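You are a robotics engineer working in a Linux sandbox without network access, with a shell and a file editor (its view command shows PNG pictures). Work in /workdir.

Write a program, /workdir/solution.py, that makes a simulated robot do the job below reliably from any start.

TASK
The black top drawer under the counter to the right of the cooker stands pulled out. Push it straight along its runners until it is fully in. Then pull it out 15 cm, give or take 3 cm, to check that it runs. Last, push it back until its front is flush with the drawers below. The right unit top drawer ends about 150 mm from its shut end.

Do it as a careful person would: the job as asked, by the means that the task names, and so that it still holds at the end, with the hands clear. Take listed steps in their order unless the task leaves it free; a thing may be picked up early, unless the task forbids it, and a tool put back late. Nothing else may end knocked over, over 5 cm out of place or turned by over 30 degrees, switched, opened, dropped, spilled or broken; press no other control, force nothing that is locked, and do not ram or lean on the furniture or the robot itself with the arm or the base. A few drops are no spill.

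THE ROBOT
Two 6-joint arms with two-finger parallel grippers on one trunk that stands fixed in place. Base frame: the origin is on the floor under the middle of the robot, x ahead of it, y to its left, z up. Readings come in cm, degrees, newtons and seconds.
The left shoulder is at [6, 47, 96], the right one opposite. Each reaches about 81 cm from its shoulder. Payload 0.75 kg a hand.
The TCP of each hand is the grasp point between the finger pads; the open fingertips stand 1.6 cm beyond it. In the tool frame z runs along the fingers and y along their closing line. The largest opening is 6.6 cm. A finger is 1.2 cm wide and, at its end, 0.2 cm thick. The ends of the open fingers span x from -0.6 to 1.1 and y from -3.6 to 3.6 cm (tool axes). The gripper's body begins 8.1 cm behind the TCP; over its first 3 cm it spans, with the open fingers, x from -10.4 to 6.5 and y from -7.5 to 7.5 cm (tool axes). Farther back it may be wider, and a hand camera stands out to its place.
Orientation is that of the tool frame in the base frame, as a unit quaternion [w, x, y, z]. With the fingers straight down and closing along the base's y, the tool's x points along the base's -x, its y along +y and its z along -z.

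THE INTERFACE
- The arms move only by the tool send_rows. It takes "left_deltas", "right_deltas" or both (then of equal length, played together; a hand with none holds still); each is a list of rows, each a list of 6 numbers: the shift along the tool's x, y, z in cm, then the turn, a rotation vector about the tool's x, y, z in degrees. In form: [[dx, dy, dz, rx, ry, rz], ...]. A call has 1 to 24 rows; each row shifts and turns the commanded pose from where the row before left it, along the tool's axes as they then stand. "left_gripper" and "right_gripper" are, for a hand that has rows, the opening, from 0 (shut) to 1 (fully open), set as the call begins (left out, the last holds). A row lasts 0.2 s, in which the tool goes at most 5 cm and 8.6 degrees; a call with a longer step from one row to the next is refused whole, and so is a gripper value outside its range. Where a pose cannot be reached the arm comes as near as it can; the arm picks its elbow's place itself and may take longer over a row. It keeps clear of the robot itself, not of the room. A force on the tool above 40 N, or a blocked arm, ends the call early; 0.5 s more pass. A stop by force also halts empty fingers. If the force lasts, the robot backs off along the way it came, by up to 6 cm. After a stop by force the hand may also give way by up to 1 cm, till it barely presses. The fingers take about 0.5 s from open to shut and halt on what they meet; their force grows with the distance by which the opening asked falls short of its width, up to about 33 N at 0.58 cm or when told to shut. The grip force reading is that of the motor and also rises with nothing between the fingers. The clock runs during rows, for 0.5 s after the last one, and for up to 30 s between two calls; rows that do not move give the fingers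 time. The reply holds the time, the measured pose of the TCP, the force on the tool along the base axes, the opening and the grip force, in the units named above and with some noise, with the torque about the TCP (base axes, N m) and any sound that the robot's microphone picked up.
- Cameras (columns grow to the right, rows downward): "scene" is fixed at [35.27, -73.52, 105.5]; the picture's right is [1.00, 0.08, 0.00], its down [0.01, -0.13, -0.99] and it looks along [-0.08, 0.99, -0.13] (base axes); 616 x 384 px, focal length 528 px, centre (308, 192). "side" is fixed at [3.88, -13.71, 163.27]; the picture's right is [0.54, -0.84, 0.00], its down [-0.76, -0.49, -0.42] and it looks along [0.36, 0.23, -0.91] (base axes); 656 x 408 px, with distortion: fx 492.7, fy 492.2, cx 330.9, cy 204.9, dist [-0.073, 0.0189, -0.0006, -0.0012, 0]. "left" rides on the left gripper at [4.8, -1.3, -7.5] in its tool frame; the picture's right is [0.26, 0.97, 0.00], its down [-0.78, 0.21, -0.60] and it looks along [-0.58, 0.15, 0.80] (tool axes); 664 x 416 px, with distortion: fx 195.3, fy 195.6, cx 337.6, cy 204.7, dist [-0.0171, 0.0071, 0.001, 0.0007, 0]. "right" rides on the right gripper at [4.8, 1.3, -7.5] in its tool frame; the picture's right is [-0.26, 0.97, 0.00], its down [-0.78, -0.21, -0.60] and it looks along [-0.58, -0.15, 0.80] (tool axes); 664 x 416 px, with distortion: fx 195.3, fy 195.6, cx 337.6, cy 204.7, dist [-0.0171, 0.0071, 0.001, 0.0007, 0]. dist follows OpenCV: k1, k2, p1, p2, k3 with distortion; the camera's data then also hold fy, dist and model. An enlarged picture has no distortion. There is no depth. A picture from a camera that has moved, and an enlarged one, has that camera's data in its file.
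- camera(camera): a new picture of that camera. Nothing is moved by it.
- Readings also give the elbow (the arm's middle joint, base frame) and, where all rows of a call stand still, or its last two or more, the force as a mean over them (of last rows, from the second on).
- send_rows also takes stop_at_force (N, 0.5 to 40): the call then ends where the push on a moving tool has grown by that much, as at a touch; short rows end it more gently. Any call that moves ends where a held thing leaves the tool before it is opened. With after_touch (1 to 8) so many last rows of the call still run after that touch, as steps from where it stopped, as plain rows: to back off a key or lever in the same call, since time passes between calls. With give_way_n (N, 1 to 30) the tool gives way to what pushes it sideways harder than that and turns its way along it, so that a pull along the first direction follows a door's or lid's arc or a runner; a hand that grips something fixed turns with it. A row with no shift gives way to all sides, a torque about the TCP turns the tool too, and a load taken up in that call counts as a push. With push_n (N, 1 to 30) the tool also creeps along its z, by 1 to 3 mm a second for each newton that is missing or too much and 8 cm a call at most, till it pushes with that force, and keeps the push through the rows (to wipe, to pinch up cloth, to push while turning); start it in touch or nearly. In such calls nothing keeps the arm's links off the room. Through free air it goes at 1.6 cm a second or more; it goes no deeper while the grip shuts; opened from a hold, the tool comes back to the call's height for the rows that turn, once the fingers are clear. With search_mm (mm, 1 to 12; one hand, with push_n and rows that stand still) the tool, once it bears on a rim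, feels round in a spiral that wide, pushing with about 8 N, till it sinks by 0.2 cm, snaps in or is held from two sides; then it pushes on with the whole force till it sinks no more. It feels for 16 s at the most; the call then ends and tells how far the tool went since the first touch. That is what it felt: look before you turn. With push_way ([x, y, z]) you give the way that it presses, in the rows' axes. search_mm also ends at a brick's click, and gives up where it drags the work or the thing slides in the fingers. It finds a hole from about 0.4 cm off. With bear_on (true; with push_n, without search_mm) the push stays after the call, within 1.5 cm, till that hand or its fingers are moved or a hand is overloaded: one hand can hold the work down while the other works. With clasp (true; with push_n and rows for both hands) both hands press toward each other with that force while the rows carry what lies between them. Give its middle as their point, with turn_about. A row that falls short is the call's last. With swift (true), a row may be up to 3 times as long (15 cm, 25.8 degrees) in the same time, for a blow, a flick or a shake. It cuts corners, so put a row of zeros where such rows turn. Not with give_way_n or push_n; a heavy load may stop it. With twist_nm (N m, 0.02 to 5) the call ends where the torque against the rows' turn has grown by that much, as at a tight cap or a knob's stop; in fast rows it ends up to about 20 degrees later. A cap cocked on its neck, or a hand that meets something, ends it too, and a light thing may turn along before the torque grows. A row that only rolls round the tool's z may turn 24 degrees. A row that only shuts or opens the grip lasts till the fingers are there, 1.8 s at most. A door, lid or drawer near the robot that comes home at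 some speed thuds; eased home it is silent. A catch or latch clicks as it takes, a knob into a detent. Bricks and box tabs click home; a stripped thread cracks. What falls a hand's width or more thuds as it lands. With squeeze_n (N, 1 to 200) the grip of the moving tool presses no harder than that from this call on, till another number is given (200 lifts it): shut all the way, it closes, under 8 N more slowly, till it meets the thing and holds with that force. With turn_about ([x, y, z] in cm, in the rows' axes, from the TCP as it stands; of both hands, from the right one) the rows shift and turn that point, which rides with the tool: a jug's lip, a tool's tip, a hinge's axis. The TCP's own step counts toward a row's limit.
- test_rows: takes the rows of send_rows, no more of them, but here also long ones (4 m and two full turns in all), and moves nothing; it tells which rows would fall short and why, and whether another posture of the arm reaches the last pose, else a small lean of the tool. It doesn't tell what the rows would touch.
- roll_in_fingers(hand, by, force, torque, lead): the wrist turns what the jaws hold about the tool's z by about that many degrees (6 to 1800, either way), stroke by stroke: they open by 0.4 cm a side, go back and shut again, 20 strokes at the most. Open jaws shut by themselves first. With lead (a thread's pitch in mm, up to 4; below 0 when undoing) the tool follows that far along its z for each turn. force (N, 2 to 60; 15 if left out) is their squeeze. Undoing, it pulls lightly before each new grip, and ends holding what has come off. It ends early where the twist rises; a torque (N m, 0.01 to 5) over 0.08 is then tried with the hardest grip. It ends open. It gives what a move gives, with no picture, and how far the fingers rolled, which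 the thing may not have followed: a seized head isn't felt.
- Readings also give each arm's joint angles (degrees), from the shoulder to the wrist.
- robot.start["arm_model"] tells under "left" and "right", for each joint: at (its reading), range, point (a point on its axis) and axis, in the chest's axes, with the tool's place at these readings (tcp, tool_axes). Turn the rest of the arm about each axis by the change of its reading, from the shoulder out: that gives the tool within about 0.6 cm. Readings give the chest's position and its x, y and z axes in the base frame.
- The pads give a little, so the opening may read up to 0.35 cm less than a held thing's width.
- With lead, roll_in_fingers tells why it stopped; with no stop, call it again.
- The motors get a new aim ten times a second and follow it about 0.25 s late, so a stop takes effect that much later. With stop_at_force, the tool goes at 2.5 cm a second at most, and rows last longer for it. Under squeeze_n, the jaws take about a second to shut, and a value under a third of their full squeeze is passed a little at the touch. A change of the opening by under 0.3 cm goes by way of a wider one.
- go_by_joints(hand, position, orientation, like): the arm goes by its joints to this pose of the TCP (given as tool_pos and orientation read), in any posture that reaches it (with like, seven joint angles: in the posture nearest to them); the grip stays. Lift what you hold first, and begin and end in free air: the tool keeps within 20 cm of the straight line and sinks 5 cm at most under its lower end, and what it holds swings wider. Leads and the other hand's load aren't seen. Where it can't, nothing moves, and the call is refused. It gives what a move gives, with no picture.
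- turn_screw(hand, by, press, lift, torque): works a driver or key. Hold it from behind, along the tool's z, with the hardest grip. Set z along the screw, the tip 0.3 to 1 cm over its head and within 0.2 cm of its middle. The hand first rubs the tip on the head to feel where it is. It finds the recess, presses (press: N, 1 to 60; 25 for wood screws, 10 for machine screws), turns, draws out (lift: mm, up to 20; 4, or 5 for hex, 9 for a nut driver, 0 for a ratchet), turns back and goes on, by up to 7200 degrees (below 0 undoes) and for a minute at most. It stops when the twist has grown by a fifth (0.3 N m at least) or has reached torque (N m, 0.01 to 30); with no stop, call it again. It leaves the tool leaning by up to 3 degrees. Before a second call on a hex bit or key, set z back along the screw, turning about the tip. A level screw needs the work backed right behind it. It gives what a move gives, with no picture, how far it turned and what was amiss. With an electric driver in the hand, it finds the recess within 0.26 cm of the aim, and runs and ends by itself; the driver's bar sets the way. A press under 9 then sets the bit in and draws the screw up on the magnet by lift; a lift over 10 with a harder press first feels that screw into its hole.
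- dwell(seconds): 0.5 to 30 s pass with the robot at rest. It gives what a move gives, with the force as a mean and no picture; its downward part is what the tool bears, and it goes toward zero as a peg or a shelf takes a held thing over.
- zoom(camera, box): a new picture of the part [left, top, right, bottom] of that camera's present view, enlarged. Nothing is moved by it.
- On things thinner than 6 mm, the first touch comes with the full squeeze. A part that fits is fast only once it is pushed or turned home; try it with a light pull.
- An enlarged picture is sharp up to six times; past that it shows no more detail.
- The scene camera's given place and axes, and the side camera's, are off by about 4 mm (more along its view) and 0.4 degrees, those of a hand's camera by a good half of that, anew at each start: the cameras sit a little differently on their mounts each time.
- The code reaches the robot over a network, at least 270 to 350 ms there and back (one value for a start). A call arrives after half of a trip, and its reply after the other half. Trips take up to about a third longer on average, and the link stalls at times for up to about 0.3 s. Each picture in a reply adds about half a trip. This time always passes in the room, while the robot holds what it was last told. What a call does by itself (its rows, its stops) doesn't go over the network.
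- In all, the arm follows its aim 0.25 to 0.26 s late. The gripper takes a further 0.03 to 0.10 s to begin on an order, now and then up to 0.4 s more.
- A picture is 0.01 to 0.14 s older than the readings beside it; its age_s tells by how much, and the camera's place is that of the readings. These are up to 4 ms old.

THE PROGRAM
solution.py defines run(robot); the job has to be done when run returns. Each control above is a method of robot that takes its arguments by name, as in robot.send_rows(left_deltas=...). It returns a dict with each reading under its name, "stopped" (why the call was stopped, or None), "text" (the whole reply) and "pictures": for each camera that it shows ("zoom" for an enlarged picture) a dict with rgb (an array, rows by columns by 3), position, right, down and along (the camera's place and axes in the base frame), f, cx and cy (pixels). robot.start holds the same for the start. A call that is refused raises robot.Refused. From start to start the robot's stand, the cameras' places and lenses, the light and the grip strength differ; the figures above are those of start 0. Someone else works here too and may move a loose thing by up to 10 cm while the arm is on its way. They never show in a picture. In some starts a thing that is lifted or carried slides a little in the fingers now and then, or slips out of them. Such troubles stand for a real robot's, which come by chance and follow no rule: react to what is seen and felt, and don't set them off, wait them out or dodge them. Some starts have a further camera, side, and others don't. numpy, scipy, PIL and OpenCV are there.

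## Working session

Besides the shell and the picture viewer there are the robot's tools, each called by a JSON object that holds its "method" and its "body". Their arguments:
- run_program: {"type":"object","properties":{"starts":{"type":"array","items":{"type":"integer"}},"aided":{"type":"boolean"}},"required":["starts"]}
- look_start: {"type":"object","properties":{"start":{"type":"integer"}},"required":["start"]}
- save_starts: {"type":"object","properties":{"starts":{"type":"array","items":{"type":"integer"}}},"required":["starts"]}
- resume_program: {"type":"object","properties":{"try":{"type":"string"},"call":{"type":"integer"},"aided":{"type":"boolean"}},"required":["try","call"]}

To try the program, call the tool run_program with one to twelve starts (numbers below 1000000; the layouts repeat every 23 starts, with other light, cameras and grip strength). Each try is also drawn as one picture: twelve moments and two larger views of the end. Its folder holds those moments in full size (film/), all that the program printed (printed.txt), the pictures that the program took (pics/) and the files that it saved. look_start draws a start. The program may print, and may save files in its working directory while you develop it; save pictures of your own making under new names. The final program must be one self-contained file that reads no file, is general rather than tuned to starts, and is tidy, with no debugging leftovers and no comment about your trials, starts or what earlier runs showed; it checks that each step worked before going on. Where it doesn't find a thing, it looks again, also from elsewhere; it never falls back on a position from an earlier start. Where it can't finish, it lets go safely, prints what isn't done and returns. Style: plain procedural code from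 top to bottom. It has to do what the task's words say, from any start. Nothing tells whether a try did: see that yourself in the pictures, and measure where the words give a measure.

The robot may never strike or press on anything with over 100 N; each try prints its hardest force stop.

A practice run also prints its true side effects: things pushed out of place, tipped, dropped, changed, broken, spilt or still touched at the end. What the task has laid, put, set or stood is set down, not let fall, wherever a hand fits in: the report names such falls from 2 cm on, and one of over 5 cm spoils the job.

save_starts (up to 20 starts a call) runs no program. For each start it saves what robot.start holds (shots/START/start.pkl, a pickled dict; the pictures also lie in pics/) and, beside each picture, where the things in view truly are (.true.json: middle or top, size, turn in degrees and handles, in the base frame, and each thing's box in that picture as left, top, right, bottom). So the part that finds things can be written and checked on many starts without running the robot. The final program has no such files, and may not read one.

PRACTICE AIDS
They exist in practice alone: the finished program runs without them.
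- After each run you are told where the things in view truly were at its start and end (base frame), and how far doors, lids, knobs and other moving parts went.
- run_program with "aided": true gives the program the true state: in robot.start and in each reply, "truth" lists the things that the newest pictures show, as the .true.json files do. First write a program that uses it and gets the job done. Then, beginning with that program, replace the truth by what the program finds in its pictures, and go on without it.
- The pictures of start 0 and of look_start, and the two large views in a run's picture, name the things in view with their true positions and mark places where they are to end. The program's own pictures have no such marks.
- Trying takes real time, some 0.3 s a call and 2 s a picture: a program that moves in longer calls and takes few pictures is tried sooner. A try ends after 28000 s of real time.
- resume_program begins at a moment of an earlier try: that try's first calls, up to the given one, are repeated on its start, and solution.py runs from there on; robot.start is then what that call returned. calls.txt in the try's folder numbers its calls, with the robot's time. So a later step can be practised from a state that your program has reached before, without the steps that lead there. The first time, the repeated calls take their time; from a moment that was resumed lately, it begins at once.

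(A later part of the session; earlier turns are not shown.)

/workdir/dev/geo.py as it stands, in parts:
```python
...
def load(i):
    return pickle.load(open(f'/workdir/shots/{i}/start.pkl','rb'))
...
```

```bash
cd /workdir; cat dev/core.py; echo ------; cat dev/wrap.py
```

```text
"""Push the top drawer fully in, pull it out 15 cm, and push it back flush.

The drawer is found by its steel bar handle, with the hand cameras. Shut fingertips push on the
front just above the bar; the pull is made with the bar in the grip. Lengths are in cm.
An arm is a dict: its hand's name, its commanded pose and the last reply. A bar's pose is its
middle and its heading, the angle from the base's x to the way in which the drawer shuts.
"""
import cv2
import numpy as np
from scipy.optimize import least_squares
from scipy.spatial.transform import Rotation

SIDE = {"left": 1, "right": -1}

# The job.
PULL = 15.0
PULL_TOLERANCE = 2.0
FLUSH_TOLERANCE = 0.8
TRIES = 4

# The handle.
BAR_LENGTH = 18.0
BAR_RADIUS = 0.6

# The hand. Tilts are the fingers' angle from straight down toward the drawer, in degrees.
FINGERTIP = 1.6
SLANT = 12
GRIP_TILT = 55
GRIP_OPENING = 0.65
PUSH_HEIGHT = 2.5
PUSH_SPEED = 0.6
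LONGEST_STROKE = 45.0

# Unrolled pictures: pixels per radian, sideways reach per unit of range, dips below level.
SCALE = 260.0
SPAN = 2.2
DIPS = np.radians([-10, 115])


# ---------------------------------------------------------------- moving

def read_pose(reply, hand):
    w, x, y, z = reply[hand + "_orientation"]
    return np.array(reply[hand + "_tool_pos"], float), Rotation.from_quat([x, y, z, w]).as_matrix()


def where(arm):
    return read_pose(arm["reply"], arm["hand"])[0]


def drawer_axes(heading):
    """Columns: the way in along the runners, along the bar to the left, and up."""
    return Rotation.from_euler("z", heading).as_matrix()


def work_attitude(hand, heading, tilt):
    """Fingers tilted toward the drawer and closing across the bar, the wrist on its own side."""
    side, tilt, slant = SIDE[hand], np.radians(tilt), np.radians(SLANT)
    y = side * np.array([np.cos(tilt), 0, np.sin(tilt)])
    z = np.array([np.cos(slant) * np.sin(tilt), -side * np.sin(slant), -np.cos(slant) * np.cos(tilt)])
    return drawer_axes(heading) @ np.column_stack([np.cross(y, z), y, z])


def survey_attitude(hand, tilt):
    """Fingers tilted forward and a little inward, with the camera's wide side level."""
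    turn = Rotation.from_euler("yz", [180 - tilt, -20 * SIDE[hand]], degrees=True)
    return turn.as_matrix()


def move(robot, arm, position, attitude=None, speed=15.0, opening=None, stop=None):
    """Go straight to a pose at a speed in cm/s. False if the way was blocked."""
    hand = arm["hand"]
    start, start_attitude = arm["aim"]
    position = np.array(position, float)
    attitude = start_attitude if attitude is None else attitude
    turn = Rotation.from_matrix(start_attitude.T @ attitude).as_rotvec()
    count = int(np.ceil(max(np.linalg.norm(position - start) / (0.2 * speed), np.degrees(np.linalg.norm(turn)) / 7, 1)))
    rows = []
    for k in range(count):
        axes = start_attitude @ Rotation.from_rotvec(turn * k / count).as_matrix()
        rows.append((np.r_[axes.T @ (position - start), np.degrees(turn)] / count).tolist())
    options = {}
    if opening is not None:
        options[hand + "_gripper"] = opening
    if stop is not None:
        options["stop_at_force"] = float(stop)
    for k in range(0, count, 24):
        arm["reply"] = robot.send_rows(**{hand + "_deltas": rows[k:k + 24]}, **options)
        if arm["reply"]["stopped"]:
            arm["aim"] = read_pose(arm["reply"], hand)
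            return False
    arm["aim"] = (position, attitude)
    return True


def set_fingers(robot, arm, opening):
    """Set the opening, wait for the fingers, and give their gap."""
    hand = arm["hand"]
    arm["reply"] = robot.send_rows(**{hand + "_deltas": [[0.0] * 6] * 5, hand + "_gripper": opening})
    if arm["reply"]["stopped"]:
        arm["aim"] = read_pose(arm["reply"], hand)
    return arm["reply"][hand + "_opening"]


def back_off(robot, arm, distance):
    """Draw the hand back along its fingers."""
    position, attitude = arm["aim"]
    return move(robot, arm, position - distance * attitude[:, 2], speed=6)


def park(robot, arm):
    """Bring the hand up and aside, over the robot's own stand."""
    position = arm["aim"][0]
    if position[2] < 97:
        move(robot, arm, [position[0], position[1], 100])
    move(robot, arm, [20, 34 * SIDE[arm["hand"]], 110], survey_attitude(arm["hand"], 10), opening=1.0)


# ---------------------------------------------------------------- seeing

def sight(column, row):
    """The line of sight of a pixel of an unrolled picture, in the base frame."""
    dip = DIPS[0] + np.asarray(row) / SCALE
    return np.stack([np.cos(dip), SPAN - np.asarray(column) / SCALE, -np.sin(dip)], -1)


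def unroll(picture):
    """Redraw a picture in grey on a cylinder round the base's y, where a bar is an even, level strip."""
    column, row = np.meshgrid(np.arange(2 * SPAN * SCALE), np.arange((DIPS[1] - DIPS[0]) * SCALE))
    ray = sight(column, row) @ np.array([picture["right"], picture["down"], picture["along"]]).T
    depth = np.maximum(ray[..., 2], 0.2)
    a, b = ray[..., 0] / depth, ray[..., 1] / depth
    k1, k2, p1, p2, k3 = picture.get("dist", np.zeros(5))
    rr = a * a + b * b
    gain = 1 + rr * (k1 + rr * (k2 + rr * k3))
    x = picture["cx"] + picture["f"] * (a * gain + 2 * p1 * a * b + p2 * (rr + 2 * a * a))
    y = picture["cy"] + picture.get("fy", picture["f"]) * (b * gain + p1 * (rr + 2 * b * b) + 2 * p2 * a * b)
    grey = np.asarray(picture["rgb"], np.float32).mean(2)
    seen = (ray[..., 2] > 0.2) & (rr < 5) & (x > 1) & (y > 1) & (x < grey.shape[1] - 2) & (y < grey.shape[0] - 2)
    flat = cv2.remap(grey, x.astype(np.float32), y.astype(np.float32), cv2.INTER_LINEAR,
                     borderMode=cv2.BORDER_REPLICATE)
    return cv2.GaussianBlur(flat, (0, 0), 0.7), seen


def measure_strip(flat, seen, blob, left, top):
    """The columns and rows of a blob's two ends, if it is a whole, straight bar on a dark ground."""
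    height, width = blob.shape
    upper, lower = blob.argmax(0), height - 1 - blob[::-1].argmax(0)
    thickness = np.median(lower - upper + 1)
    even = np.abs(lower - upper + 1 - thickness) <= max(1.5, 0.2 * thickness)
    if even.mean() < 0.6 or not 9 < width / thickness < 26:
        return None
    columns, rows = left + np.flatnonzero(even), top + (upper + lower)[even] / 2
    line = np.polyfit(columns, rows, 1)
    if abs(line[0]) > 0.25 or np.std(rows - np.polyval(line, columns)) > 0.6 + 0.08 * thickness:
        return None

    margin = 6 + width // 12
    columns = np.arange(left - margin, left + width + margin)

    def profile(image, offsets):
        rows = np.polyval(line, columns) + np.asarray(offsets)[:, None]
        maps = np.broadcast_to(columns, rows.shape).astype(np.float32), rows.astype(np.float32)
        return cv2.remap(image.astype(np.float32), *maps, cv2.INTER_LINEAR).mean(0)

    core = profile(flat, np.linspace(-0.3, 0.3, 5) * thickness)
    bright = np.median(core[margin:-margin])
    above = profile(flat, -3 - thickness * np.array([0.7, 1.3, 2.0]))
    below = profile(flat, 3 + thickness * np.array([0.6, 0.9]))
    beyond = max(core[:margin - 4].mean(), core[4 - margin:].mean())
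    if profile(seen, [0.0])[margin - 5:5 - margin].min() < 1:
        return None
    if max(np.percentile(above, 85), np.percentile(below, 65), beyond) > 0.55 * bright:
        return None

    ends = []
    for order in (slice(None), slice(None, None, -1)):
        values, places = core[order], columns[order]
        half = (np.median(values[:margin - 4]) + np.median(values[margin + 3:margin + 4 + width // 10])) / 2
        k = 1 + np.argmax(values[1:] > half)
        ends.append(np.interp(half, values[k - 1:k + 1], places[k - 1:k + 1]))
    if ends[1] - ends[0] < 0.8 * width:
        return None
    return np.array(ends), np.polyval(line, ends)


def find_bars(picture):
    """The bar handles in a picture, highest first: the sight lines to their ends and their rough middles."""
    flat, seen = unroll(picture)
    ground = cv2.morphologyEx(np.where(seen, flat, 255).astype(np.float32), cv2.MORPH_OPEN, np.ones((41, 1)))
    ground = cv2.blur(ground, (5, 1))
    camera = np.array(picture["position"], float)
    bars = []
    for rise in (24, 38, 60, 14):
        mask = ((flat - ground > rise) & (ground < 100) & seen).astype(np.uint8)
        count, labels, boxes, _ = cv2.connectedComponentsWithStats(cv2.morphologyEx(mask, cv2.MORPH_CLOSE, np.ones((3, 3))))
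        for label in range(1, count):
            left, top, width, height, area = boxes[label]
            if width < 45 or area < 2.5 * width:
                continue
            strip = measure_strip(flat, seen, labels[top:top + height, left:left + width] == label, left, top)
            if strip is None:
                continue
            rays = sight(*strip)
            reach = BAR_LENGTH / (rays[0, 1] - rays[1, 1])
            middle = camera + reach * rays.mean(0) + BAR_RADIUS * rays.mean(0) * [1, 0, 1]
            if all(np.linalg.norm(middle - bar["middle"]) > 5 for bar in bars):
                bars.append({"rays": rays / np.linalg.norm(rays, axis=1)[:, None], "middle": middle, "camera": camera})
    return sorted(bars, key=lambda bar: -bar["middle"][2])


def look(robot, arm):
    """The bars that this hand's camera sees now."""
    picture = robot.camera(camera=arm["hand"])["pictures"][arm["hand"]]
    return [dict(bar, tcp=where(arm)) for bar in find_bars(picture)]


def fit_bars(groups):
    """Fit bars that lie one above the other; each group holds the sightings of one bar.

    The hand is truly turned by some degrees from its readings, so that turn is fitted too.
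    Gives the bars' middles, their heading, and the misfit in degrees.
    """
    def middles(values):
        return [np.array([x, values[4], z]) for x, z in values[5:].reshape(-1, 2)]

    def misfits(values):
        turn = Rotation.from_rotvec(values[:3]).as_matrix()
        along = drawer_axes(values[3])[:, 1]
        found = [values[:3] / 15, values[3:4] / 10]
        for middle, group in zip(middles(values), groups):
            for seen in group:
                offset = middle - seen["tcp"] - turn @ (seen["camera"] - seen["tcp"])
                across = offset - along * (offset @ along)
                ends = offset - BAR_RADIUS * across / np.linalg.norm(across) + np.outer([0.5, -0.5], along) * BAR_LENGTH
                found.append((ends / np.linalg.norm(ends, axis=1)[:, None] - seen["rays"] @ turn.T).ravel())
        return np.concatenate(found)

    rough = np.array([group[-1]["middle"] for group in groups])
    fit = least_squares(misfits, np.r_[0, 0, 0, 0, rough[0, 1], rough[:, [0, 2]].ravel()], x_scale="jac")
    return middles(fit.x), fit.x[3], np.degrees(np.sqrt(np.mean(fit.fun[4:] ** 2)))


def survey(robot, arms):
    """Look ahead with both hands for the highest bar on a black front. Gives its rough middle."""
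    for x, y, z, tilt in [(15, 15, 97, 36), (20, 15, 100, 50), (15, 24, 103, 30), (24, 15, 104, 22)]:
        found = []
        for arm in sorted(arms, key=lambda arm: abs(where(arm)[1]), reverse=True):
            hand = arm["hand"]
            move(robot, arm, [x, SIDE[hand] * y, z], survey_attitude(hand, tilt), opening=1.0)
        for arm in arms:
            found += [bar["middle"] for bar in look(robot, arm) if 20 < bar["middle"][0] < 70 and 72 < bar["middle"][2] < 90][:1]
        if found and np.linalg.norm(found[0] - found[-1]) < 12:
            return np.mean(found, 0)
    return None


def view_from(robot, arm, bar, heading, tilt, distance, shift):
    """Look at a bar between the open fingers, from a distance and shifted toward the arm's side."""
    dip = np.radians(85 - tilt)
    position = bar + drawer_axes(heading) @ [-distance * np.cos(dip), SIDE[arm["hand"]] * shift, distance * np.sin(dip)]
    position[2] = max(position[2], np.interp(position[0], [28, 34], [89.5, 70]))  # stay over the robot's stand
    move(robot, arm, position, work_attitude(arm["hand"], heading, tilt), opening=1.0)
    return look(robot, arm)


def locate(robot, arm, bar, heading):
    """Measure the bar expected near this place, from ever nearer views. Gives its middle and heading."""
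    tilt = np.interp(bar[0], [32, 38], [40, GRIP_TILT])
    for views in ([(20, 10), (17, 17), (11, 11), (7, 10)], [(24, 13), (19, 19), (14, 14), (9, 12)]):
        sightings, middle, fitted = [], bar, None
        for distance, shift in views:
            near = [seen for seen in view_from(robot, arm, middle, heading, tilt, distance, shift)
                    if np.linalg.norm(seen["middle"] - middle) < 9]
            sightings += near[:1]
            if len(sightings) >= 2:
                (middle,), fitted, misfit = fit_bars([sightings])
        if len(sightings) >= 3 and misfit < 0.6:
            return middle, fitted
    return None


def stands_out(robot, arm, bar, heading):
    """How far the top bar stands out of the line of the two bars below it; None if they aren't all seen."""
    for tilt, distance, shift in [(24, 22, 13), (32, 24, 15), (20, 24, 17)]:
        column = view_from(robot, arm, bar - [0, 0, 5], heading, tilt, distance + 4, shift)
        column = [seen for seen in column if seen["middle"][2] < bar[2] + 7 and abs(seen["middle"][1] - bar[1]) < 12]
        if len(column) < 3:
            continue
        (top, second, third), _, misfit = fit_bars([[seen] for seen in column[:3]])
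        if misfit < 0.3:
            in_line = second + (second - third) * (top[2] - second[2]) / (second[2] - third[2])
            return in_line[0] - top[0]
    return None


# ---------------------------------------------------------------- working the drawer

def push_to_stop(robot, arm, bar, heading):
    """Ease the drawer in with shut fingertips until it resists, then draw back. Gives the stroke."""
    axes = drawer_axes(heading)

    def push_pose(depth, height):
        # Steep near the robot's own stand, flat farther on, so as to pass under the counter's edge.
        tip = bar + axes @ [depth, 0, height]
        attitude = work_attitude(arm["hand"], heading, np.interp(tip[0], [31, 46], [36, 68]))
        return tip - FINGERTIP * attitude[:, 2], attitude

    if not (move(robot, arm, *push_pose(-4, PUSH_HEIGHT + 4), opening=0.0)
            and move(robot, arm, *push_pose(-1.5, PUSH_HEIGHT + 0.5), speed=6)):
        back_off(robot, arm, 6)
        return None
    height = PUSH_HEIGHT - (where(arm) - arm["aim"][0])[2]
    depth = 1.0
    free = move(robot, arm, *push_pose(depth, height), speed=3)
    while free and depth < LONGEST_STROKE:
        # The reading holds the joints' friction, so the stop is set above what it already shows.
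        resistance = -np.dot(arm["reply"][arm["hand"] + "_force"], axes[:, 0])
        depth += 4.5 * PUSH_SPEED
        free = move(robot, arm, *push_pose(depth, height), speed=PUSH_SPEED, stop=np.clip(21 - resistance, 8, 20))
    stroke = (where(arm) + FINGERTIP * arm["aim"][1][:, 2] - bar) @ axes[:, 0] - 3.5
    move(robot, arm, arm["aim"][0] + axes @ [-9, 0, 2], speed=8)
    return stroke


def push_home(robot, arm, bar, heading):
    """Push the drawer in until its bar is seen in line with those below. Gives the bar's rough middle."""
    for _ in range(TRIES):
        stroke = push_to_stop(robot, arm, bar, heading)
        if stroke is not None:
            bar = bar + drawer_axes(heading)[:, 0] * max(stroke, 0)
            out = stands_out(robot, arm, bar, heading)
            if out is not None and out < FLUSH_TOLERANCE:
                print(f"Pushed the drawer {stroke:.1f} cm to its stop; it is within {abs(out):.1f} cm of the drawers below.")
                return bar
        found = locate(robot, arm, bar, heading)
        if found is None:
            return None
        bar, heading = found
    return None


def take_bar(robot, arm, bar, heading):
    """Shut the fingers on the bar's middle. True if it is between them."""
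    attitude = work_attitude(arm["hand"], heading, GRIP_TILT)
    goal = bar + 0.3 * attitude[:, 2]
    if not move(robot, arm, goal - 5 * attitude[:, 2], attitude, speed=8, opening=GRIP_OPENING):
        return False
    for short in (2.5, 0):
        lag = arm["aim"][0] - where(arm)
        if not move(robot, arm, goal - short * attitude[:, 2] + lag, speed=2.5, stop=16):
            break
    return BAR_RADIUS < set_fingers(robot, arm, 0.0) < 3 * BAR_RADIUS


def let_go(robot, arm):
    """Ease the arm's strain, open the fingers, and draw them off the bar."""
    move(robot, arm, where(arm), speed=3)
    set_fingers(robot, arm, 0.55)
    back_off(robot, arm, 7)


def slide(robot, arm, heading, distance):
    """Draw the held bar out along the runners by a distance (in, if negative). Gives the hand's travel."""
    outward = -drawer_axes(heading)[:, 0]
    start, travel = where(arm), 0.0
    for _ in range(3):
        free = move(robot, arm, arm["aim"][0] + (distance - travel) * outward, speed=3.5)
        travel = (where(arm) - start) @ outward
        if not free or abs(distance - travel) < 0.3 or arm["reply"][arm["hand"] + "_opening"] < BAR_RADIUS:
            break
    return travel


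def pull_out(robot, arm, bar, heading):
    """Pull the shut drawer out, let go, and see how far it stands out. Gives the bar's middle and heading."""
    found = locate(robot, arm, bar, heading)
    if found is None:
        return None
    shut, heading = found
    bar, out, inward = shut, 0.0, drawer_axes(heading)[:, 0]
    for _ in range(TRIES):
        if take_bar(robot, arm, bar, heading):
            bar = bar - inward * slide(robot, arm, heading, PULL - out)
        let_go(robot, arm)
        found = locate(robot, arm, bar, heading) or locate(robot, arm, (bar + shut) / 2, heading) or locate(robot, arm, shut, heading)
        if found is None:
            return None
        bar = found[0]
        out = (shut - bar) @ inward
        if abs(out - PULL) < PULL_TOLERANCE:
            print(f"Pulled the drawer out; it stands {out:.1f} cm from its shut end.")
            return bar, heading
    return None


def do_job(robot, arms):
    """The steps in their order. Gives what is left undone, or None."""
    bar = survey(robot, arms)
    if bar is None:
        return "the drawer's handle was not found, so it was neither shut nor pulled out"
    arm, idle = arms if bar[1] > 0 else arms[::-1]
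    park(robot, idle)
    found = locate(robot, arm, bar, 0.0)
    if found is None:
        return "the drawer's handle could not be measured, so it was neither shut nor pulled out"
    bar, heading = found

    bar = push_home(robot, arm, bar, heading)
    if bar is None:
        return "the drawer was not seen fully in, so it was not pulled out and pushed back"

    found = pull_out(robot, arm, bar, heading)
    if found is None:
        return "the drawer was not seen 15 cm out, so it was not pushed back"

    if push_home(robot, arm, *found) is None:
        return "the drawer was not seen flush with the drawers below at the end"
    return None


def run(robot):
    arms = [{"hand": hand, "aim": read_pose(robot.start, hand), "reply": robot.start} for hand in SIDE]
    undone = do_job(robot, arms)
    for arm in arms:
        park(robot, arm)
    print(f"Not done: {undone}." if undone else "Done: the drawer ran in, out and in again, and is flush.")
------


# ======== development wrapper ========
import pickle
np.set_printoptions(precision=2, suppress=True, linewidth=220)
_log = []; _T = {}; _ctx = {"tag": ""}
def _truth(r):
    for t in r.get("truth", []):
        if t["name"] == "right unit top drawer":
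            _T["H"] = np.array(t["handles"][0]); _T["now"] = t["now"]
_move = move
def move(robot, arm, position, attitude=None, **kw):
    ok = _move(robot, arm, position, attitude, **kw)
    r = arm["reply"]; h = arm["hand"]
    if kw.get("speed", 15) < 10 or not ok:
        print("  mv", r["t"], np.array(position), "err", where(arm) - position, "F", r[h + "_force"], r[h + "_opening"], {k: round(float(v), 1) for k, v in kw.items()}, (r["stopped"] or "")[:90], [l for l in r["text"].split("\n") if "heard" in l or "so far" in l])
    if not ok or (kw.get("speed") == 3 and r[h + "_opening"] < 0.3):
        _zoom(robot, arm)
    return ok
def _zoom(robot, arm):
    p = robot.start["pictures"]["scene"]; d = where(arm) - p["position"]
    u, v = p["cx"] + p["f"] * (d @ p["right"]) / (d @ p["along"]), p["cy"] + p["f"] * (d @ p["down"]) / (d @ p["along"])
    l, t = int(np.clip(u - 120, 0, 616 - 240)), int(np.clip(v - 90, 0, 384 - 150))
    r = robot.zoom(camera="scene", box=[l, t, l + 240, t + 150]); _truth(r)
    _log.append(("zoom", "zoom", r, arm["reply"])); print("     truth", _T)
def look(robot, arm):
    r = robot.camera(camera=arm["hand"]); _truth(r)
    _log.append((_ctx["tag"], arm["hand"], r, arm["reply"]))
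    bars = [dict(bar, tcp=where(arm)) for bar in find_bars(r["pictures"][arm["hand"]])]
    print("  look", len(_log) - 1, _ctx["tag"], arm["hand"], where(arm), "->", *[b["middle"] - _T.get("H", 0) for b in bars])
    return bars
_fit = fit_bars
def fit_bars(groups):
    m, h, e = _fit(groups)
    print("     fit", *[a - _T.get("H", 0) for a in m], "head %.1f misfit %.2f" % (np.degrees(h), e), "now", _T.get("now"))
    return m, h, e
_sf = set_fingers
def set_fingers(robot, arm, opening):
    a = where(arm); g = _sf(robot, arm, opening)
    print("  fingers", opening, g, "moved", where(arm) - a, "at", where(arm), arm["reply"][arm["hand"] + "_force"])
    if opening == 0: 
        _ctx["tag"] = "held"; look(robot, arm)
    return g
def _tagged(name):
    f = globals()[name]
    def g(*a, **k):
        _ctx["tag"] = name; print(name)
        return f(*a, **k)
    globals()[name] = g
for _n in ("survey", "locate", "stands_out", "push_to_stop", "take_bar", "slide", "let_go"):
    _tagged(_n)
_run = run
def run(robot):
    _truth(robot.start)
    try:
        _run(robot)
    finally:
        pickle.dump(_log, open("log.pkl", "wb"))
```

```bash
cd /workdir; ls runs; grep heard runs/007*/printed.txt; cat runs/007_start8/printed.txt | cut -c1-220
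```

```text
003_start0
004_start1
004_start3
005_start1
005_start3
006_start1
007_start2
007_start4
007_start5
007_start6
007_start8
007_start9
runs/007_start6/printed.txt:  mv 81.0 [57.3   5.77 82.98] err [-2.37 -0.85 -0.18] F [1.6, -3.1, 0.0] 0.0 {'speed': 0.6, 'stop': 8.0} stopped in row 10 (left hand): the force on the tool changed by as much as was asked; the  ['heard: thud']
runs/007_start6/printed.txt:  mv 167.8 [56.97  5.41 82.58] err [-2.05 -0.9   0.27] F [1.8, -0.2, -0.2] 0.0 {'speed': 0.6, 'stop': 8.0} stopped in row 14 (left hand): the force on the tool changed by as much as was asked; the  ['heard: thud']
survey
  look 0 survey left [14.93 14.98 96.84] -> [-1.53 -1.87  1.77]
  look 1 survey right [ 15.22 -14.98  97.03] -> [-1.35  1.46  1.51]
locate
  look 2 locate right [ 13.2  -10.92  96.79] -> [-1.34  1.59  1.62]
  look 3 locate right [ 15.17 -17.52  94.32] -> [-2.13  0.76  1.81]
     fit [-0.92  0.95  0.16] head -0.5 misfit 0.05 now 25.0
  look 4 locate right [ 19.89 -11.    89.77] -> [-1.87  0.96  1.04]
     fit [-1.41  1.12 -0.22] head 0.3 misfit 0.06 now 25.0
  look 5 locate right [22.18 -9.76 89.75] -> [-1.62  1.    0.88]
     fit [-1.28  1.19 -0.22] head 0.6 misfit 0.08 now 25.0
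push_to_stop
  mv 20.7 [24.91  0.33 84.94] err [0.05 0.01 0.52] F [-1.4, -4.9, 5.0] 0.0 {'speed': 6.0}  []
  mv 22.6 [27.41  0.36 83.92] err [-0.11 -0.17  0.31] F [-4.9, -13.1, 4.3] 0.0 {'speed': 3.0}  []
     truth {'H': array([28.6, -0.5, 80.9]), 'now': 25.0}
  mv 28.5 [30.1   0.38 83.92] err [-0.1   0.02  0.24] F [-5.2, -12.1, 4.3] 0.0 {'speed': 0.6, 'stop': 16.0}  []
  mv 33.8 [32.68  0.41 83.82] err [-0.8   0.32  0.19] F [-8.2, -12.7, 4.9] 0.0 {'speed': 0.6, 'stop': 15.7}  []
  mv 39.0 [35.27  0.44 83.71] err [-0.79  0.35  0.11] F [-8.6, -12.2, 4.9] 0.0 {'speed': 0.6, 'stop': 12.7}  []
  mv 44.5 [37.87  0.46 83.59] err [-0.77  0.38  0.13] F [3.4, 3.8, -0.1] 0.0 {'speed': 0.6, 'stop': 12.3} stopped in row 22 (right hand): the force on the tool changed by as much as was asked; the []
     truth {'H': array([36.4, -0.5, 80.9]), 'now': 17.23}
  mv 47.1 [28.1   0.75 85.72] err [ 0.09 -0.05 -1.04] F [3.5, 14.2, -9.1] 0.0 {'speed': 8.0}  []
stands_out
  look 8 stands_out right [ 22.38 -12.05  98.1 ] -> [-0.25  1.05  1.33] [ 18.57   2.09 -26.69]
  look 9 stands_out right [ 18.16 -14.33  97.82] -> [-1.08  1.26  1.87] [ 17.18   2.73 -25.65]
  look 10 stands_out right [ 22.8  -16.53 100.54] -> [-5.22 -3.83  8.73] [0.21 0.63 1.19]
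locate
  look 11 locate right [19.1  -9.58 93.65] -> [ 50.85 106.77  12.48] [-1.88  1.74  1.3 ] [ 16.11   3.36 -26.65]
  look 12 locate right [ 21.51 -16.23  91.15] -> [-2.72  0.86  1.23] [ 15.62   3.07 -27.25]
     fit [-1.4   1.04 -0.57] head -0.4 misfit 0.07 now 17.23
  look 13 locate right [ 26.22 -10.86  90.15] -> [-2.09  1.12  0.89] [ 15.7    2.69 -27.15]
     fit [-1.26  1.14 -0.13] head -0.2 misfit 0.10 now 17.23
  look 14 locate right [29.51 -9.5  85.81] -> [ 4.36 11.01  9.35] [-2.33  0.81  0.58] [ 15.4    2.53 -27.64]
     fit [-1.41  1.21 -0.2 ] head 0.2 misfit 0.10 now 17.23
push_to_stop
  mv 65.2 [32.46  0.37 84.88] err [-0.13  0.21  1.07] F [-0.6, 0.9, 5.5] 0.0 {'speed': 6.0}  []
  mv 67.0 [34.85  0.38 83.21] err [-0.25  0.02  0.68] F [-3.5, -8.0, 4.9] 0.0 {'speed': 3.0}  []
     truth {'H': array([36.4, -0.5, 80.9]), 'now': 17.23}
  mv 72.8 [37.45  0.39 83.09] err [-0.28  0.    0.52] F [-4.1, -12.4, 3.7] 0.0 {'speed': 0.6, 'stop': 17.5}  []
  mv 78.0 [40.06  0.39 82.96] err [-0.87  0.47  0.54] F [-8.8, -11.3, 5.1] 0.0 {'speed': 0.6, 'stop': 16.9}  []
  mv 83.3 [42.68  0.4  82.82] err [-0.94  0.55  0.47] F [-10.6, -12.1, 6.4] 0.0 {'speed': 0.6, 'stop': 12.2}  []
  mv 88.7 [45.34  0.41 82.72] err [-0.83  0.6   0.43] F [-8.6, -7.6, 6.5] 0.0 {'speed': 0.6, 'stop': 10.4}  []
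  mv 94.2 [48.04  0.42 82.72] err [-0.74  0.6   0.42] F [-12.5, -14.6, 6.2] 0.0 {'speed': 0.6, 'stop': 12.4}  []
  mv 99.6 [50.74  0.42 82.72] err [-0.66  0.73  0.34] F [-12.9, -14.5, 6.4] 0.0 {'speed': 0.6, 'stop': 8.5}  []
  mv 105.1 [53.44  0.43 82.72] err [-0.73  0.82  0.25] F [-14.6, -15.1, 7.3] 0.0 {'speed': 0.6, 'stop': 8.1}  []
  mv 108.7 [56.14  0.44 82.72] err [-2.04  1.01  0.13] F [2.9, 5.9, -1.3] 0.0 {'speed': 0.6, 'stop': 8.0} stopped in row 14 (right hand): the force on the tool changed by as much as was asked; the []
     truth {'H': array([53.6, -0.5, 80.9]), 'now': -0.0}
  mv 111.3 [45.1   1.42 84.85] err [ 0.09 -0.17 -1.26] F [7.7, 13.9, -10.1] 0.0 {'speed': 8.0}  []
stands_out
  look 17 stands_out right [ 39.48 -12.45  97.28] -> [0.25 0.67 0.79] [  1.17   0.54 -15.19] [  1.8    0.51 -27.72]
     fit [0.54 0.67 0.85] [  1.41   0.67 -15.12] [  1.95   0.67 -27.44] head 0.4 misfit 0.01 now 0.15
Pushed the drawer 17.1 cm to its stop; it is within 0.2 cm of the drawers below.
locate
  look 18 locate right [34.98 -9.33 91.77] -> [-2.09  1.91  0.77] [-6.03  0.44 -9.39] [ -0.38   2.51 -16.39]
  look 19 locate right [ 37.31 -16.31  89.11] -> [-2.98  1.    0.46] [  1.86   4.61 -35.38]
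     fit [-1.39  1.23 -1.4 ] head -0.1 misfit 0.09 now 0.15
  look 20 locate right [ 42.53 -10.34  85.81] -> [-2.39  1.21  0.23] [ -1.57   1.69 -28.37] [  9.06   7.88 -31.92]
     fit [-1.17  1.29 -0.49] head -0.4 misfit 0.13 now 0.15
  look 21 locate right [46.07 -9.25 84.74] -> [-2.32  0.99  0.24] [  7.88   7.58 -33.21]
     fit [-1.18  1.37 -0.25] head -0.1 misfit 0.15 now 0.15
take_bar
  mv 124.5 [48.45 -0.1  83.29] err [ 0.04 -0.09  0.83] F [-7.4, -13.2, 4.2] 4.3 {'speed': 8.0, 'opening': 0.7}  []
  mv 126.7 [50.42  0.51 81.06] err [-0.17  0.03  0.76] F [-10.1, -14.2, 5.3] 4.3 {'speed': 2.5, 'stop': 16.0}  []
  mv 128.8 [52.63  0.9  79.73] err [-0.09  0.07  0.77] F [-11.6, -13.6, 5.5] 4.3 {'speed': 2.5, 'stop': 16.0}  []
  fingers 0.0 0.81 moved [0.3  0.01 0.32] at [52.84  0.98 80.82] [-4.6, -5.6, 7.2]
  look 22 held right [52.84  0.98 80.82] ->
slide
  mv 136.6 [37.63  0.93 79.73] err [1.06 0.   0.98] F [10.1, 10.4, 0.2] 0.79 {'speed': 3.5}  []
  mv 137.9 [36.78  0.93 79.73] err [1.03 0.02 0.99] F [9.5, 9.3, 0.9] 0.79 {'speed': 3.5}  []
let_go
  mv 139.3 [37.81  0.95 80.72] err [-0.06 -0.04 -0.03] F [-1.0, -1.6, -1.3] 0.79 {'speed': 3.0}  []
  fingers 0.55 3.58 moved [ 0.02 -0.05 -0.05] at [37.77  0.86 80.64] [-1.2, -2.4, -1.5]
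  mv 143.4 [32.2  -0.49 84.65] err [ 0.   -0.13 -0.7 ] F [3.9, 12.9, -8.6] 3.58 {'speed': 6.0}  []
locate
  look 23 locate right [20.34 -8.72 91.01] -> [-2.1   1.93  0.99] [ 13.65   3.45 -27.  ]
  look 24 locate right [ 22.64 -15.79  89.86] -> [-3.    0.93  0.97] [ 13.09   3.05 -27.56]
     fit [-1.33  1.1  -0.89] head -0.5 misfit 0.08 now 15.17
  look 25 locate right [ 27.43 -10.72  90.42] -> [-2.13  1.29  0.75] [ 13.78   2.87 -27.63]
     fit [-0.99  1.2  -0.21] head -0.3 misfit 0.11 now 15.17
  look 26 locate right [31.34 -9.49 85.41] -> [-2.41  0.86  0.44] [ 13.39   2.54 -28.09]
     fit [-1.24  1.32 -0.29] head 0.2 misfit 0.11 now 15.17
Pulled the drawer out; it stands 15.1 cm from its shut end.
push_to_stop
  mv 155.4 [34.54  0.49 84.7 ] err [-0.2   0.11  0.9 ] F [-1.8, -5.5, 3.9] 0.0 {'speed': 6.0}  []
  mv 157.4 [36.94  0.49 83.19] err [-0.18  0.14  0.82] F [-4.7, -13.7, 5.0] 0.0 {'speed': 3.0}  []
     truth {'H': array([38.4, -0.5, 80.9]), 'now': 15.17}
  mv 163.2 [39.55  0.49 83.06] err [-0.38  0.16  0.86] F [-6.2, -7.4, 5.7] 0.0 {'speed': 0.6, 'stop': 16.3}  []
  mv 168.4 [42.17  0.48 82.92] err [-0.81  0.44  0.69] F [-10.4, -11.7, 5.9] 0.0 {'speed': 0.6, 'stop': 14.8}  []
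  mv 173.9 [44.81  0.48 82.79] err [-0.85  0.5   0.66] F [-11.0, -13.8, 5.6] 0.0 {'speed': 0.6, 'stop': 10.6}  []
  mv 179.3 [47.51  0.47 82.79] err [-0.76  0.56  0.65] F [-11.8, -14.4, 6.1] 0.0 {'speed': 0.6, 'stop': 10.0}  []
  mv 184.8 [50.21  0.47 82.79] err [-0.6   0.6   0.67] F [-13.8, -15.4, 7.5] 0.0 {'speed': 0.6, 'stop': 9.2}  []
  mv 190.2 [52.91  0.46 82.79] err [-0.64  0.76  0.63] F [-15.3, -15.9, 6.7] 0.0 {'speed': 0.6, 'stop': 8.0}  []
  mv 194.7 [55.61  0.46 82.79] err [-1.54  1.02  0.56] F [2.3, 3.0, -1.2] 0.0 {'speed': 0.6, 'stop': 8.0} stopped in row 18 (right hand): the force on the tool changed by as much as was asked; the []
     truth {'H': array([53.6, -0.5, 80.9]), 'now': -0.0}
  mv 197.2 [45.07  1.5  85.35] err [ 0.15 -0.27 -1.29] F [7.7, 14.7, -9.6] 0.0 {'speed': 8.0}  []
stands_out
  look 29 stands_out right [ 39.08 -12.1   97.26] -> [0.17 0.7  0.77] [  1.03   0.61 -15.32] [  1.58   0.44 -27.67]
     fit [0.47 0.71 0.83] [  1.21   0.71 -15.12] [  1.79   0.71 -27.51] head 0.4 misfit 0.01 now 0.04
Pushed the drawer 14.9 cm to its stop; it is within 0.0 cm of the drawers below.
Done: the drawer ran in, out and in again, and is flush.
```

```bash
cd /workdir; ls runs/007_start2 runs/007_start2/film | head -40; grep -n -A6 "^stands_out" runs/007_start2/printed.txt | cut -c1-260; grep -h "fingers 0.0" runs/00[57]*/printed.txt; grep -h "stopped in row" runs/007*/printed.txt | cut -c1-130
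```

```text
runs/007_start2:
calls.txt
film
film.png
log.pkl
pics
printed.txt
solution.py

runs/007_start2/film:
00_0s.png
01_11s.png
02_28s.png
03_39s.png
04_55s.png
05_66s.png
06_82s.png
07_95s.png
08_114s.png
09_127s.png
10_160s.png
11_176s.png
29:stands_out
30-  look 8 stands_out left [41.43 13.36 97.74] -> [-0.4   0.73 -0.18] [ -0.97   0.57 -16.33] [ -1.34   0.37 -28.99]
31-     fit [-0.55  0.8  -0.36] [ -1.08   0.8  -16.62] [ -1.48   0.8  -29.24] head 0.3 misfit 0.02 now 0.0
32-Pushed the drawer 25.0 cm to its stop; it is within 0.0 cm of the drawers below.
33-locate
34-  look 9 locate left [37.01 10.2  92.23] -> [1.16 1.32 0.  ] [  0.83   1.24 -16.08]
35-  look 10 locate left [39.14 17.01 89.46] -> [1.8  0.93 0.28] [  2.79  -0.08 -31.09] [ 22.5  -12.78 -42.61]
--
76:stands_out
77-  look 20 stands_out left [41.27 13.38 97.92] -> [-0.4   0.77 -0.19] [ -0.97   0.61 -16.25] [ -4.66   6.84 -17.47] [ -1.37   0.42 -28.85]
78-     fit [-3.46 -0.16  4.6 ] [-5.17 -0.16 -6.1 ] [ -5.39  -0.16 -16.64] head 1.0 misfit 0.65 now 0.01
79-  look 21 stands_out left [37.37 15.37 98.23] -> [ 0.02  0.96 -0.51] [ -0.57   0.93 -16.43] [ -1.     0.83 -29.09]
80-     fit [-0.38  0.96 -0.45] [ -0.86   0.96 -16.48] [ -1.29   0.96 -29.11] head 0.4 misfit 0.01 now 0.01
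81-Pushed the drawer 15.1 cm to its stop; it is within 0.1 cm of the drawers below.
82-Done: the drawer ran in, out and in again, and is flush.
  fingers 0.0 1.01 moved [-0.02  0.02 -0.15] at [55.7  -7.64 80.41] [-14.9, -10.0, 6.2]
  fingers 0.0 0.85 moved [0.32 0.01 0.31] at [52.94  3.53 80.52] [-9.3, 10.9, 8.7]
  fingers 0.0 0.89 moved [-0.17 -0.02 -0.33] at [54.43  0.41 80.77] [-13.9, 13.4, 5.3]
  fingers 0.0 0.7 moved [0.32 0.07 0.37] at [53.86 -6.03 79.77] [-8.9, -8.5, 8.4]
  fingers 0.0 0.63 moved [0.54 0.03 0.71] at [53.17  0.83 79.89] [-3.9, -7.4, 7.8]
  fingers 0.0 0.75 moved [ 0.2  -0.03 -0.07] at [53.88  4.93 79.92] [-12.1, 10.7, 7.5]
  fingers 0.0 0.81 moved [0.3  0.01 0.32] at [52.84  0.98 80.82] [-4.6, -5.6, 7.2]
  fingers 0.0 0.93 moved [-0.09 -0.04 -0.39] at [54.09  4.24 81.12] [-14.6, 15.3, 7.1]
  mv 79.9 [58.27  0.55 84.01] err [-2.24 -0.73 -0.17] F [-0.9, 1.0, 1.4] 0.0 {'speed': 0.6, 'stop': 8.0} stopped in row 12 (left h
  mv 164.1 [57.36  0.53 83.09] err [-1.29 -1.    0.42] F [3.1, -3.6, -0.9] 0.0 {'speed': 0.6, 'stop': 8.0} stopped in row 18 (left
  mv 81.8 [56.82 -6.13 83.39] err [-2.04  0.68 -0.16] F [0.8, 1.5, -2.0] 0.0 {'speed': 0.6, 'stop': 8.0} stopped in row 11 (right 
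  mv 168.0 [56.74 -6.15 82.14] err [-1.97  0.88  0.41] F [2.0, 1.6, -1.1] 0.0 {'speed': 0.6, 'stop': 8.0} stopped in row 12 (right
  mv 79.2 [56.02  0.92 82.69] err [-2.32  0.64 -0.04] F [2.4, 3.1, -2.2] 0.0 {'speed': 0.6, 'stop': 8.0} stopped in row 10 (right 
  mv 162.8 [55.71  0.59 81.79] err [-2.02  0.93  0.69] F [2.9, 4.9, -2.0] 0.0 {'speed': 0.6, 'stop': 8.0} stopped in row 13 (right
  mv 81.0 [57.3   5.77 82.98] err [-2.37 -0.85 -0.18] F [1.6, -3.1, 0.0] 0.0 {'speed': 0.6, 'stop': 8.0} stopped in row 10 (left h
  mv 167.8 [56.97  5.41 82.58] err [-2.05 -0.9   0.27] F [1.8, -0.2, -0.2] 0.0 {'speed': 0.6, 'stop': 8.0} stopped in row 14 (left
  mv 44.5 [37.87  0.46 83.59] err [-0.77  0.38  0.13] F [3.4, 3.8, -0.1] 0.0 {'speed': 0.6, 'stop': 12.3} stopped in row 22 (right
  mv 108.7 [56.14  0.44 82.72] err [-2.04  1.01  0.13] F [2.9, 5.9, -1.3] 0.0 {'speed': 0.6, 'stop': 8.0} stopped in row 14 (right
  mv 194.7 [55.61  0.46 82.79] err [-1.54  1.02  0.56] F [2.3, 3.0, -1.2] 0.0 {'speed': 0.6, 'stop': 8.0} stopped in row 18 (right
  mv 79.4 [58.1   4.76 84.03] err [-2.42 -0.69 -0.15] F [3.2, -4.5, 0.1] 0.0 {'speed': 0.6, 'stop': 8.0} stopped in row 8 (left ha
  mv 165.5 [57.24  4.58 83.68] err [-1.59 -0.91  0.41] F [-0.2, -0.7, 1.2] 0.0 {'speed': 0.6, 'stop': 8.0} stopped in row 15 (left
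```

View /workdir/start0/pics/000_scene.png

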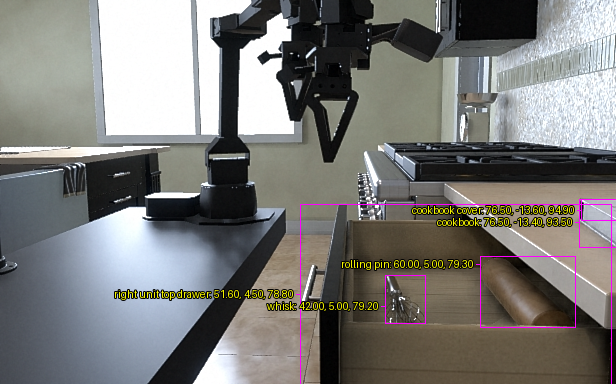

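```bash
cd /workdir; cat > dev/held.py <<'E'
import pickle,sys,numpy as np
from PIL import Image,ImageDraw
ims=[]
for d in sys.argv[1:]:
    log=pickle.load(open(d+'/log.pkl','rb'))
    for tag,cam,r,last in log:
        if tag=='held':
            im=Image.fromarray(np.asarray(r['pictures'][cam]['rgb']).astype('uint8')).crop((180,60,500,300)).resize((640,480))
            ImageDraw.Draw(im).text((5,5),d+' gap %.2f F %.1f'%(last[cam+'_opening'],last[cam+'_finger_force']),fill='yellow')
            ims.append(im);break
W=Image.new('RGB',(640*3,480*2))
for i,im in enumerate(ims[:6]): W.paste(im,(640*(i%3),480*(i//3)))
W.save('dev/held.png')
E
python dev/held.py runs/007_start{2,4,5,6,8,9}
```

```text
(no output)
```

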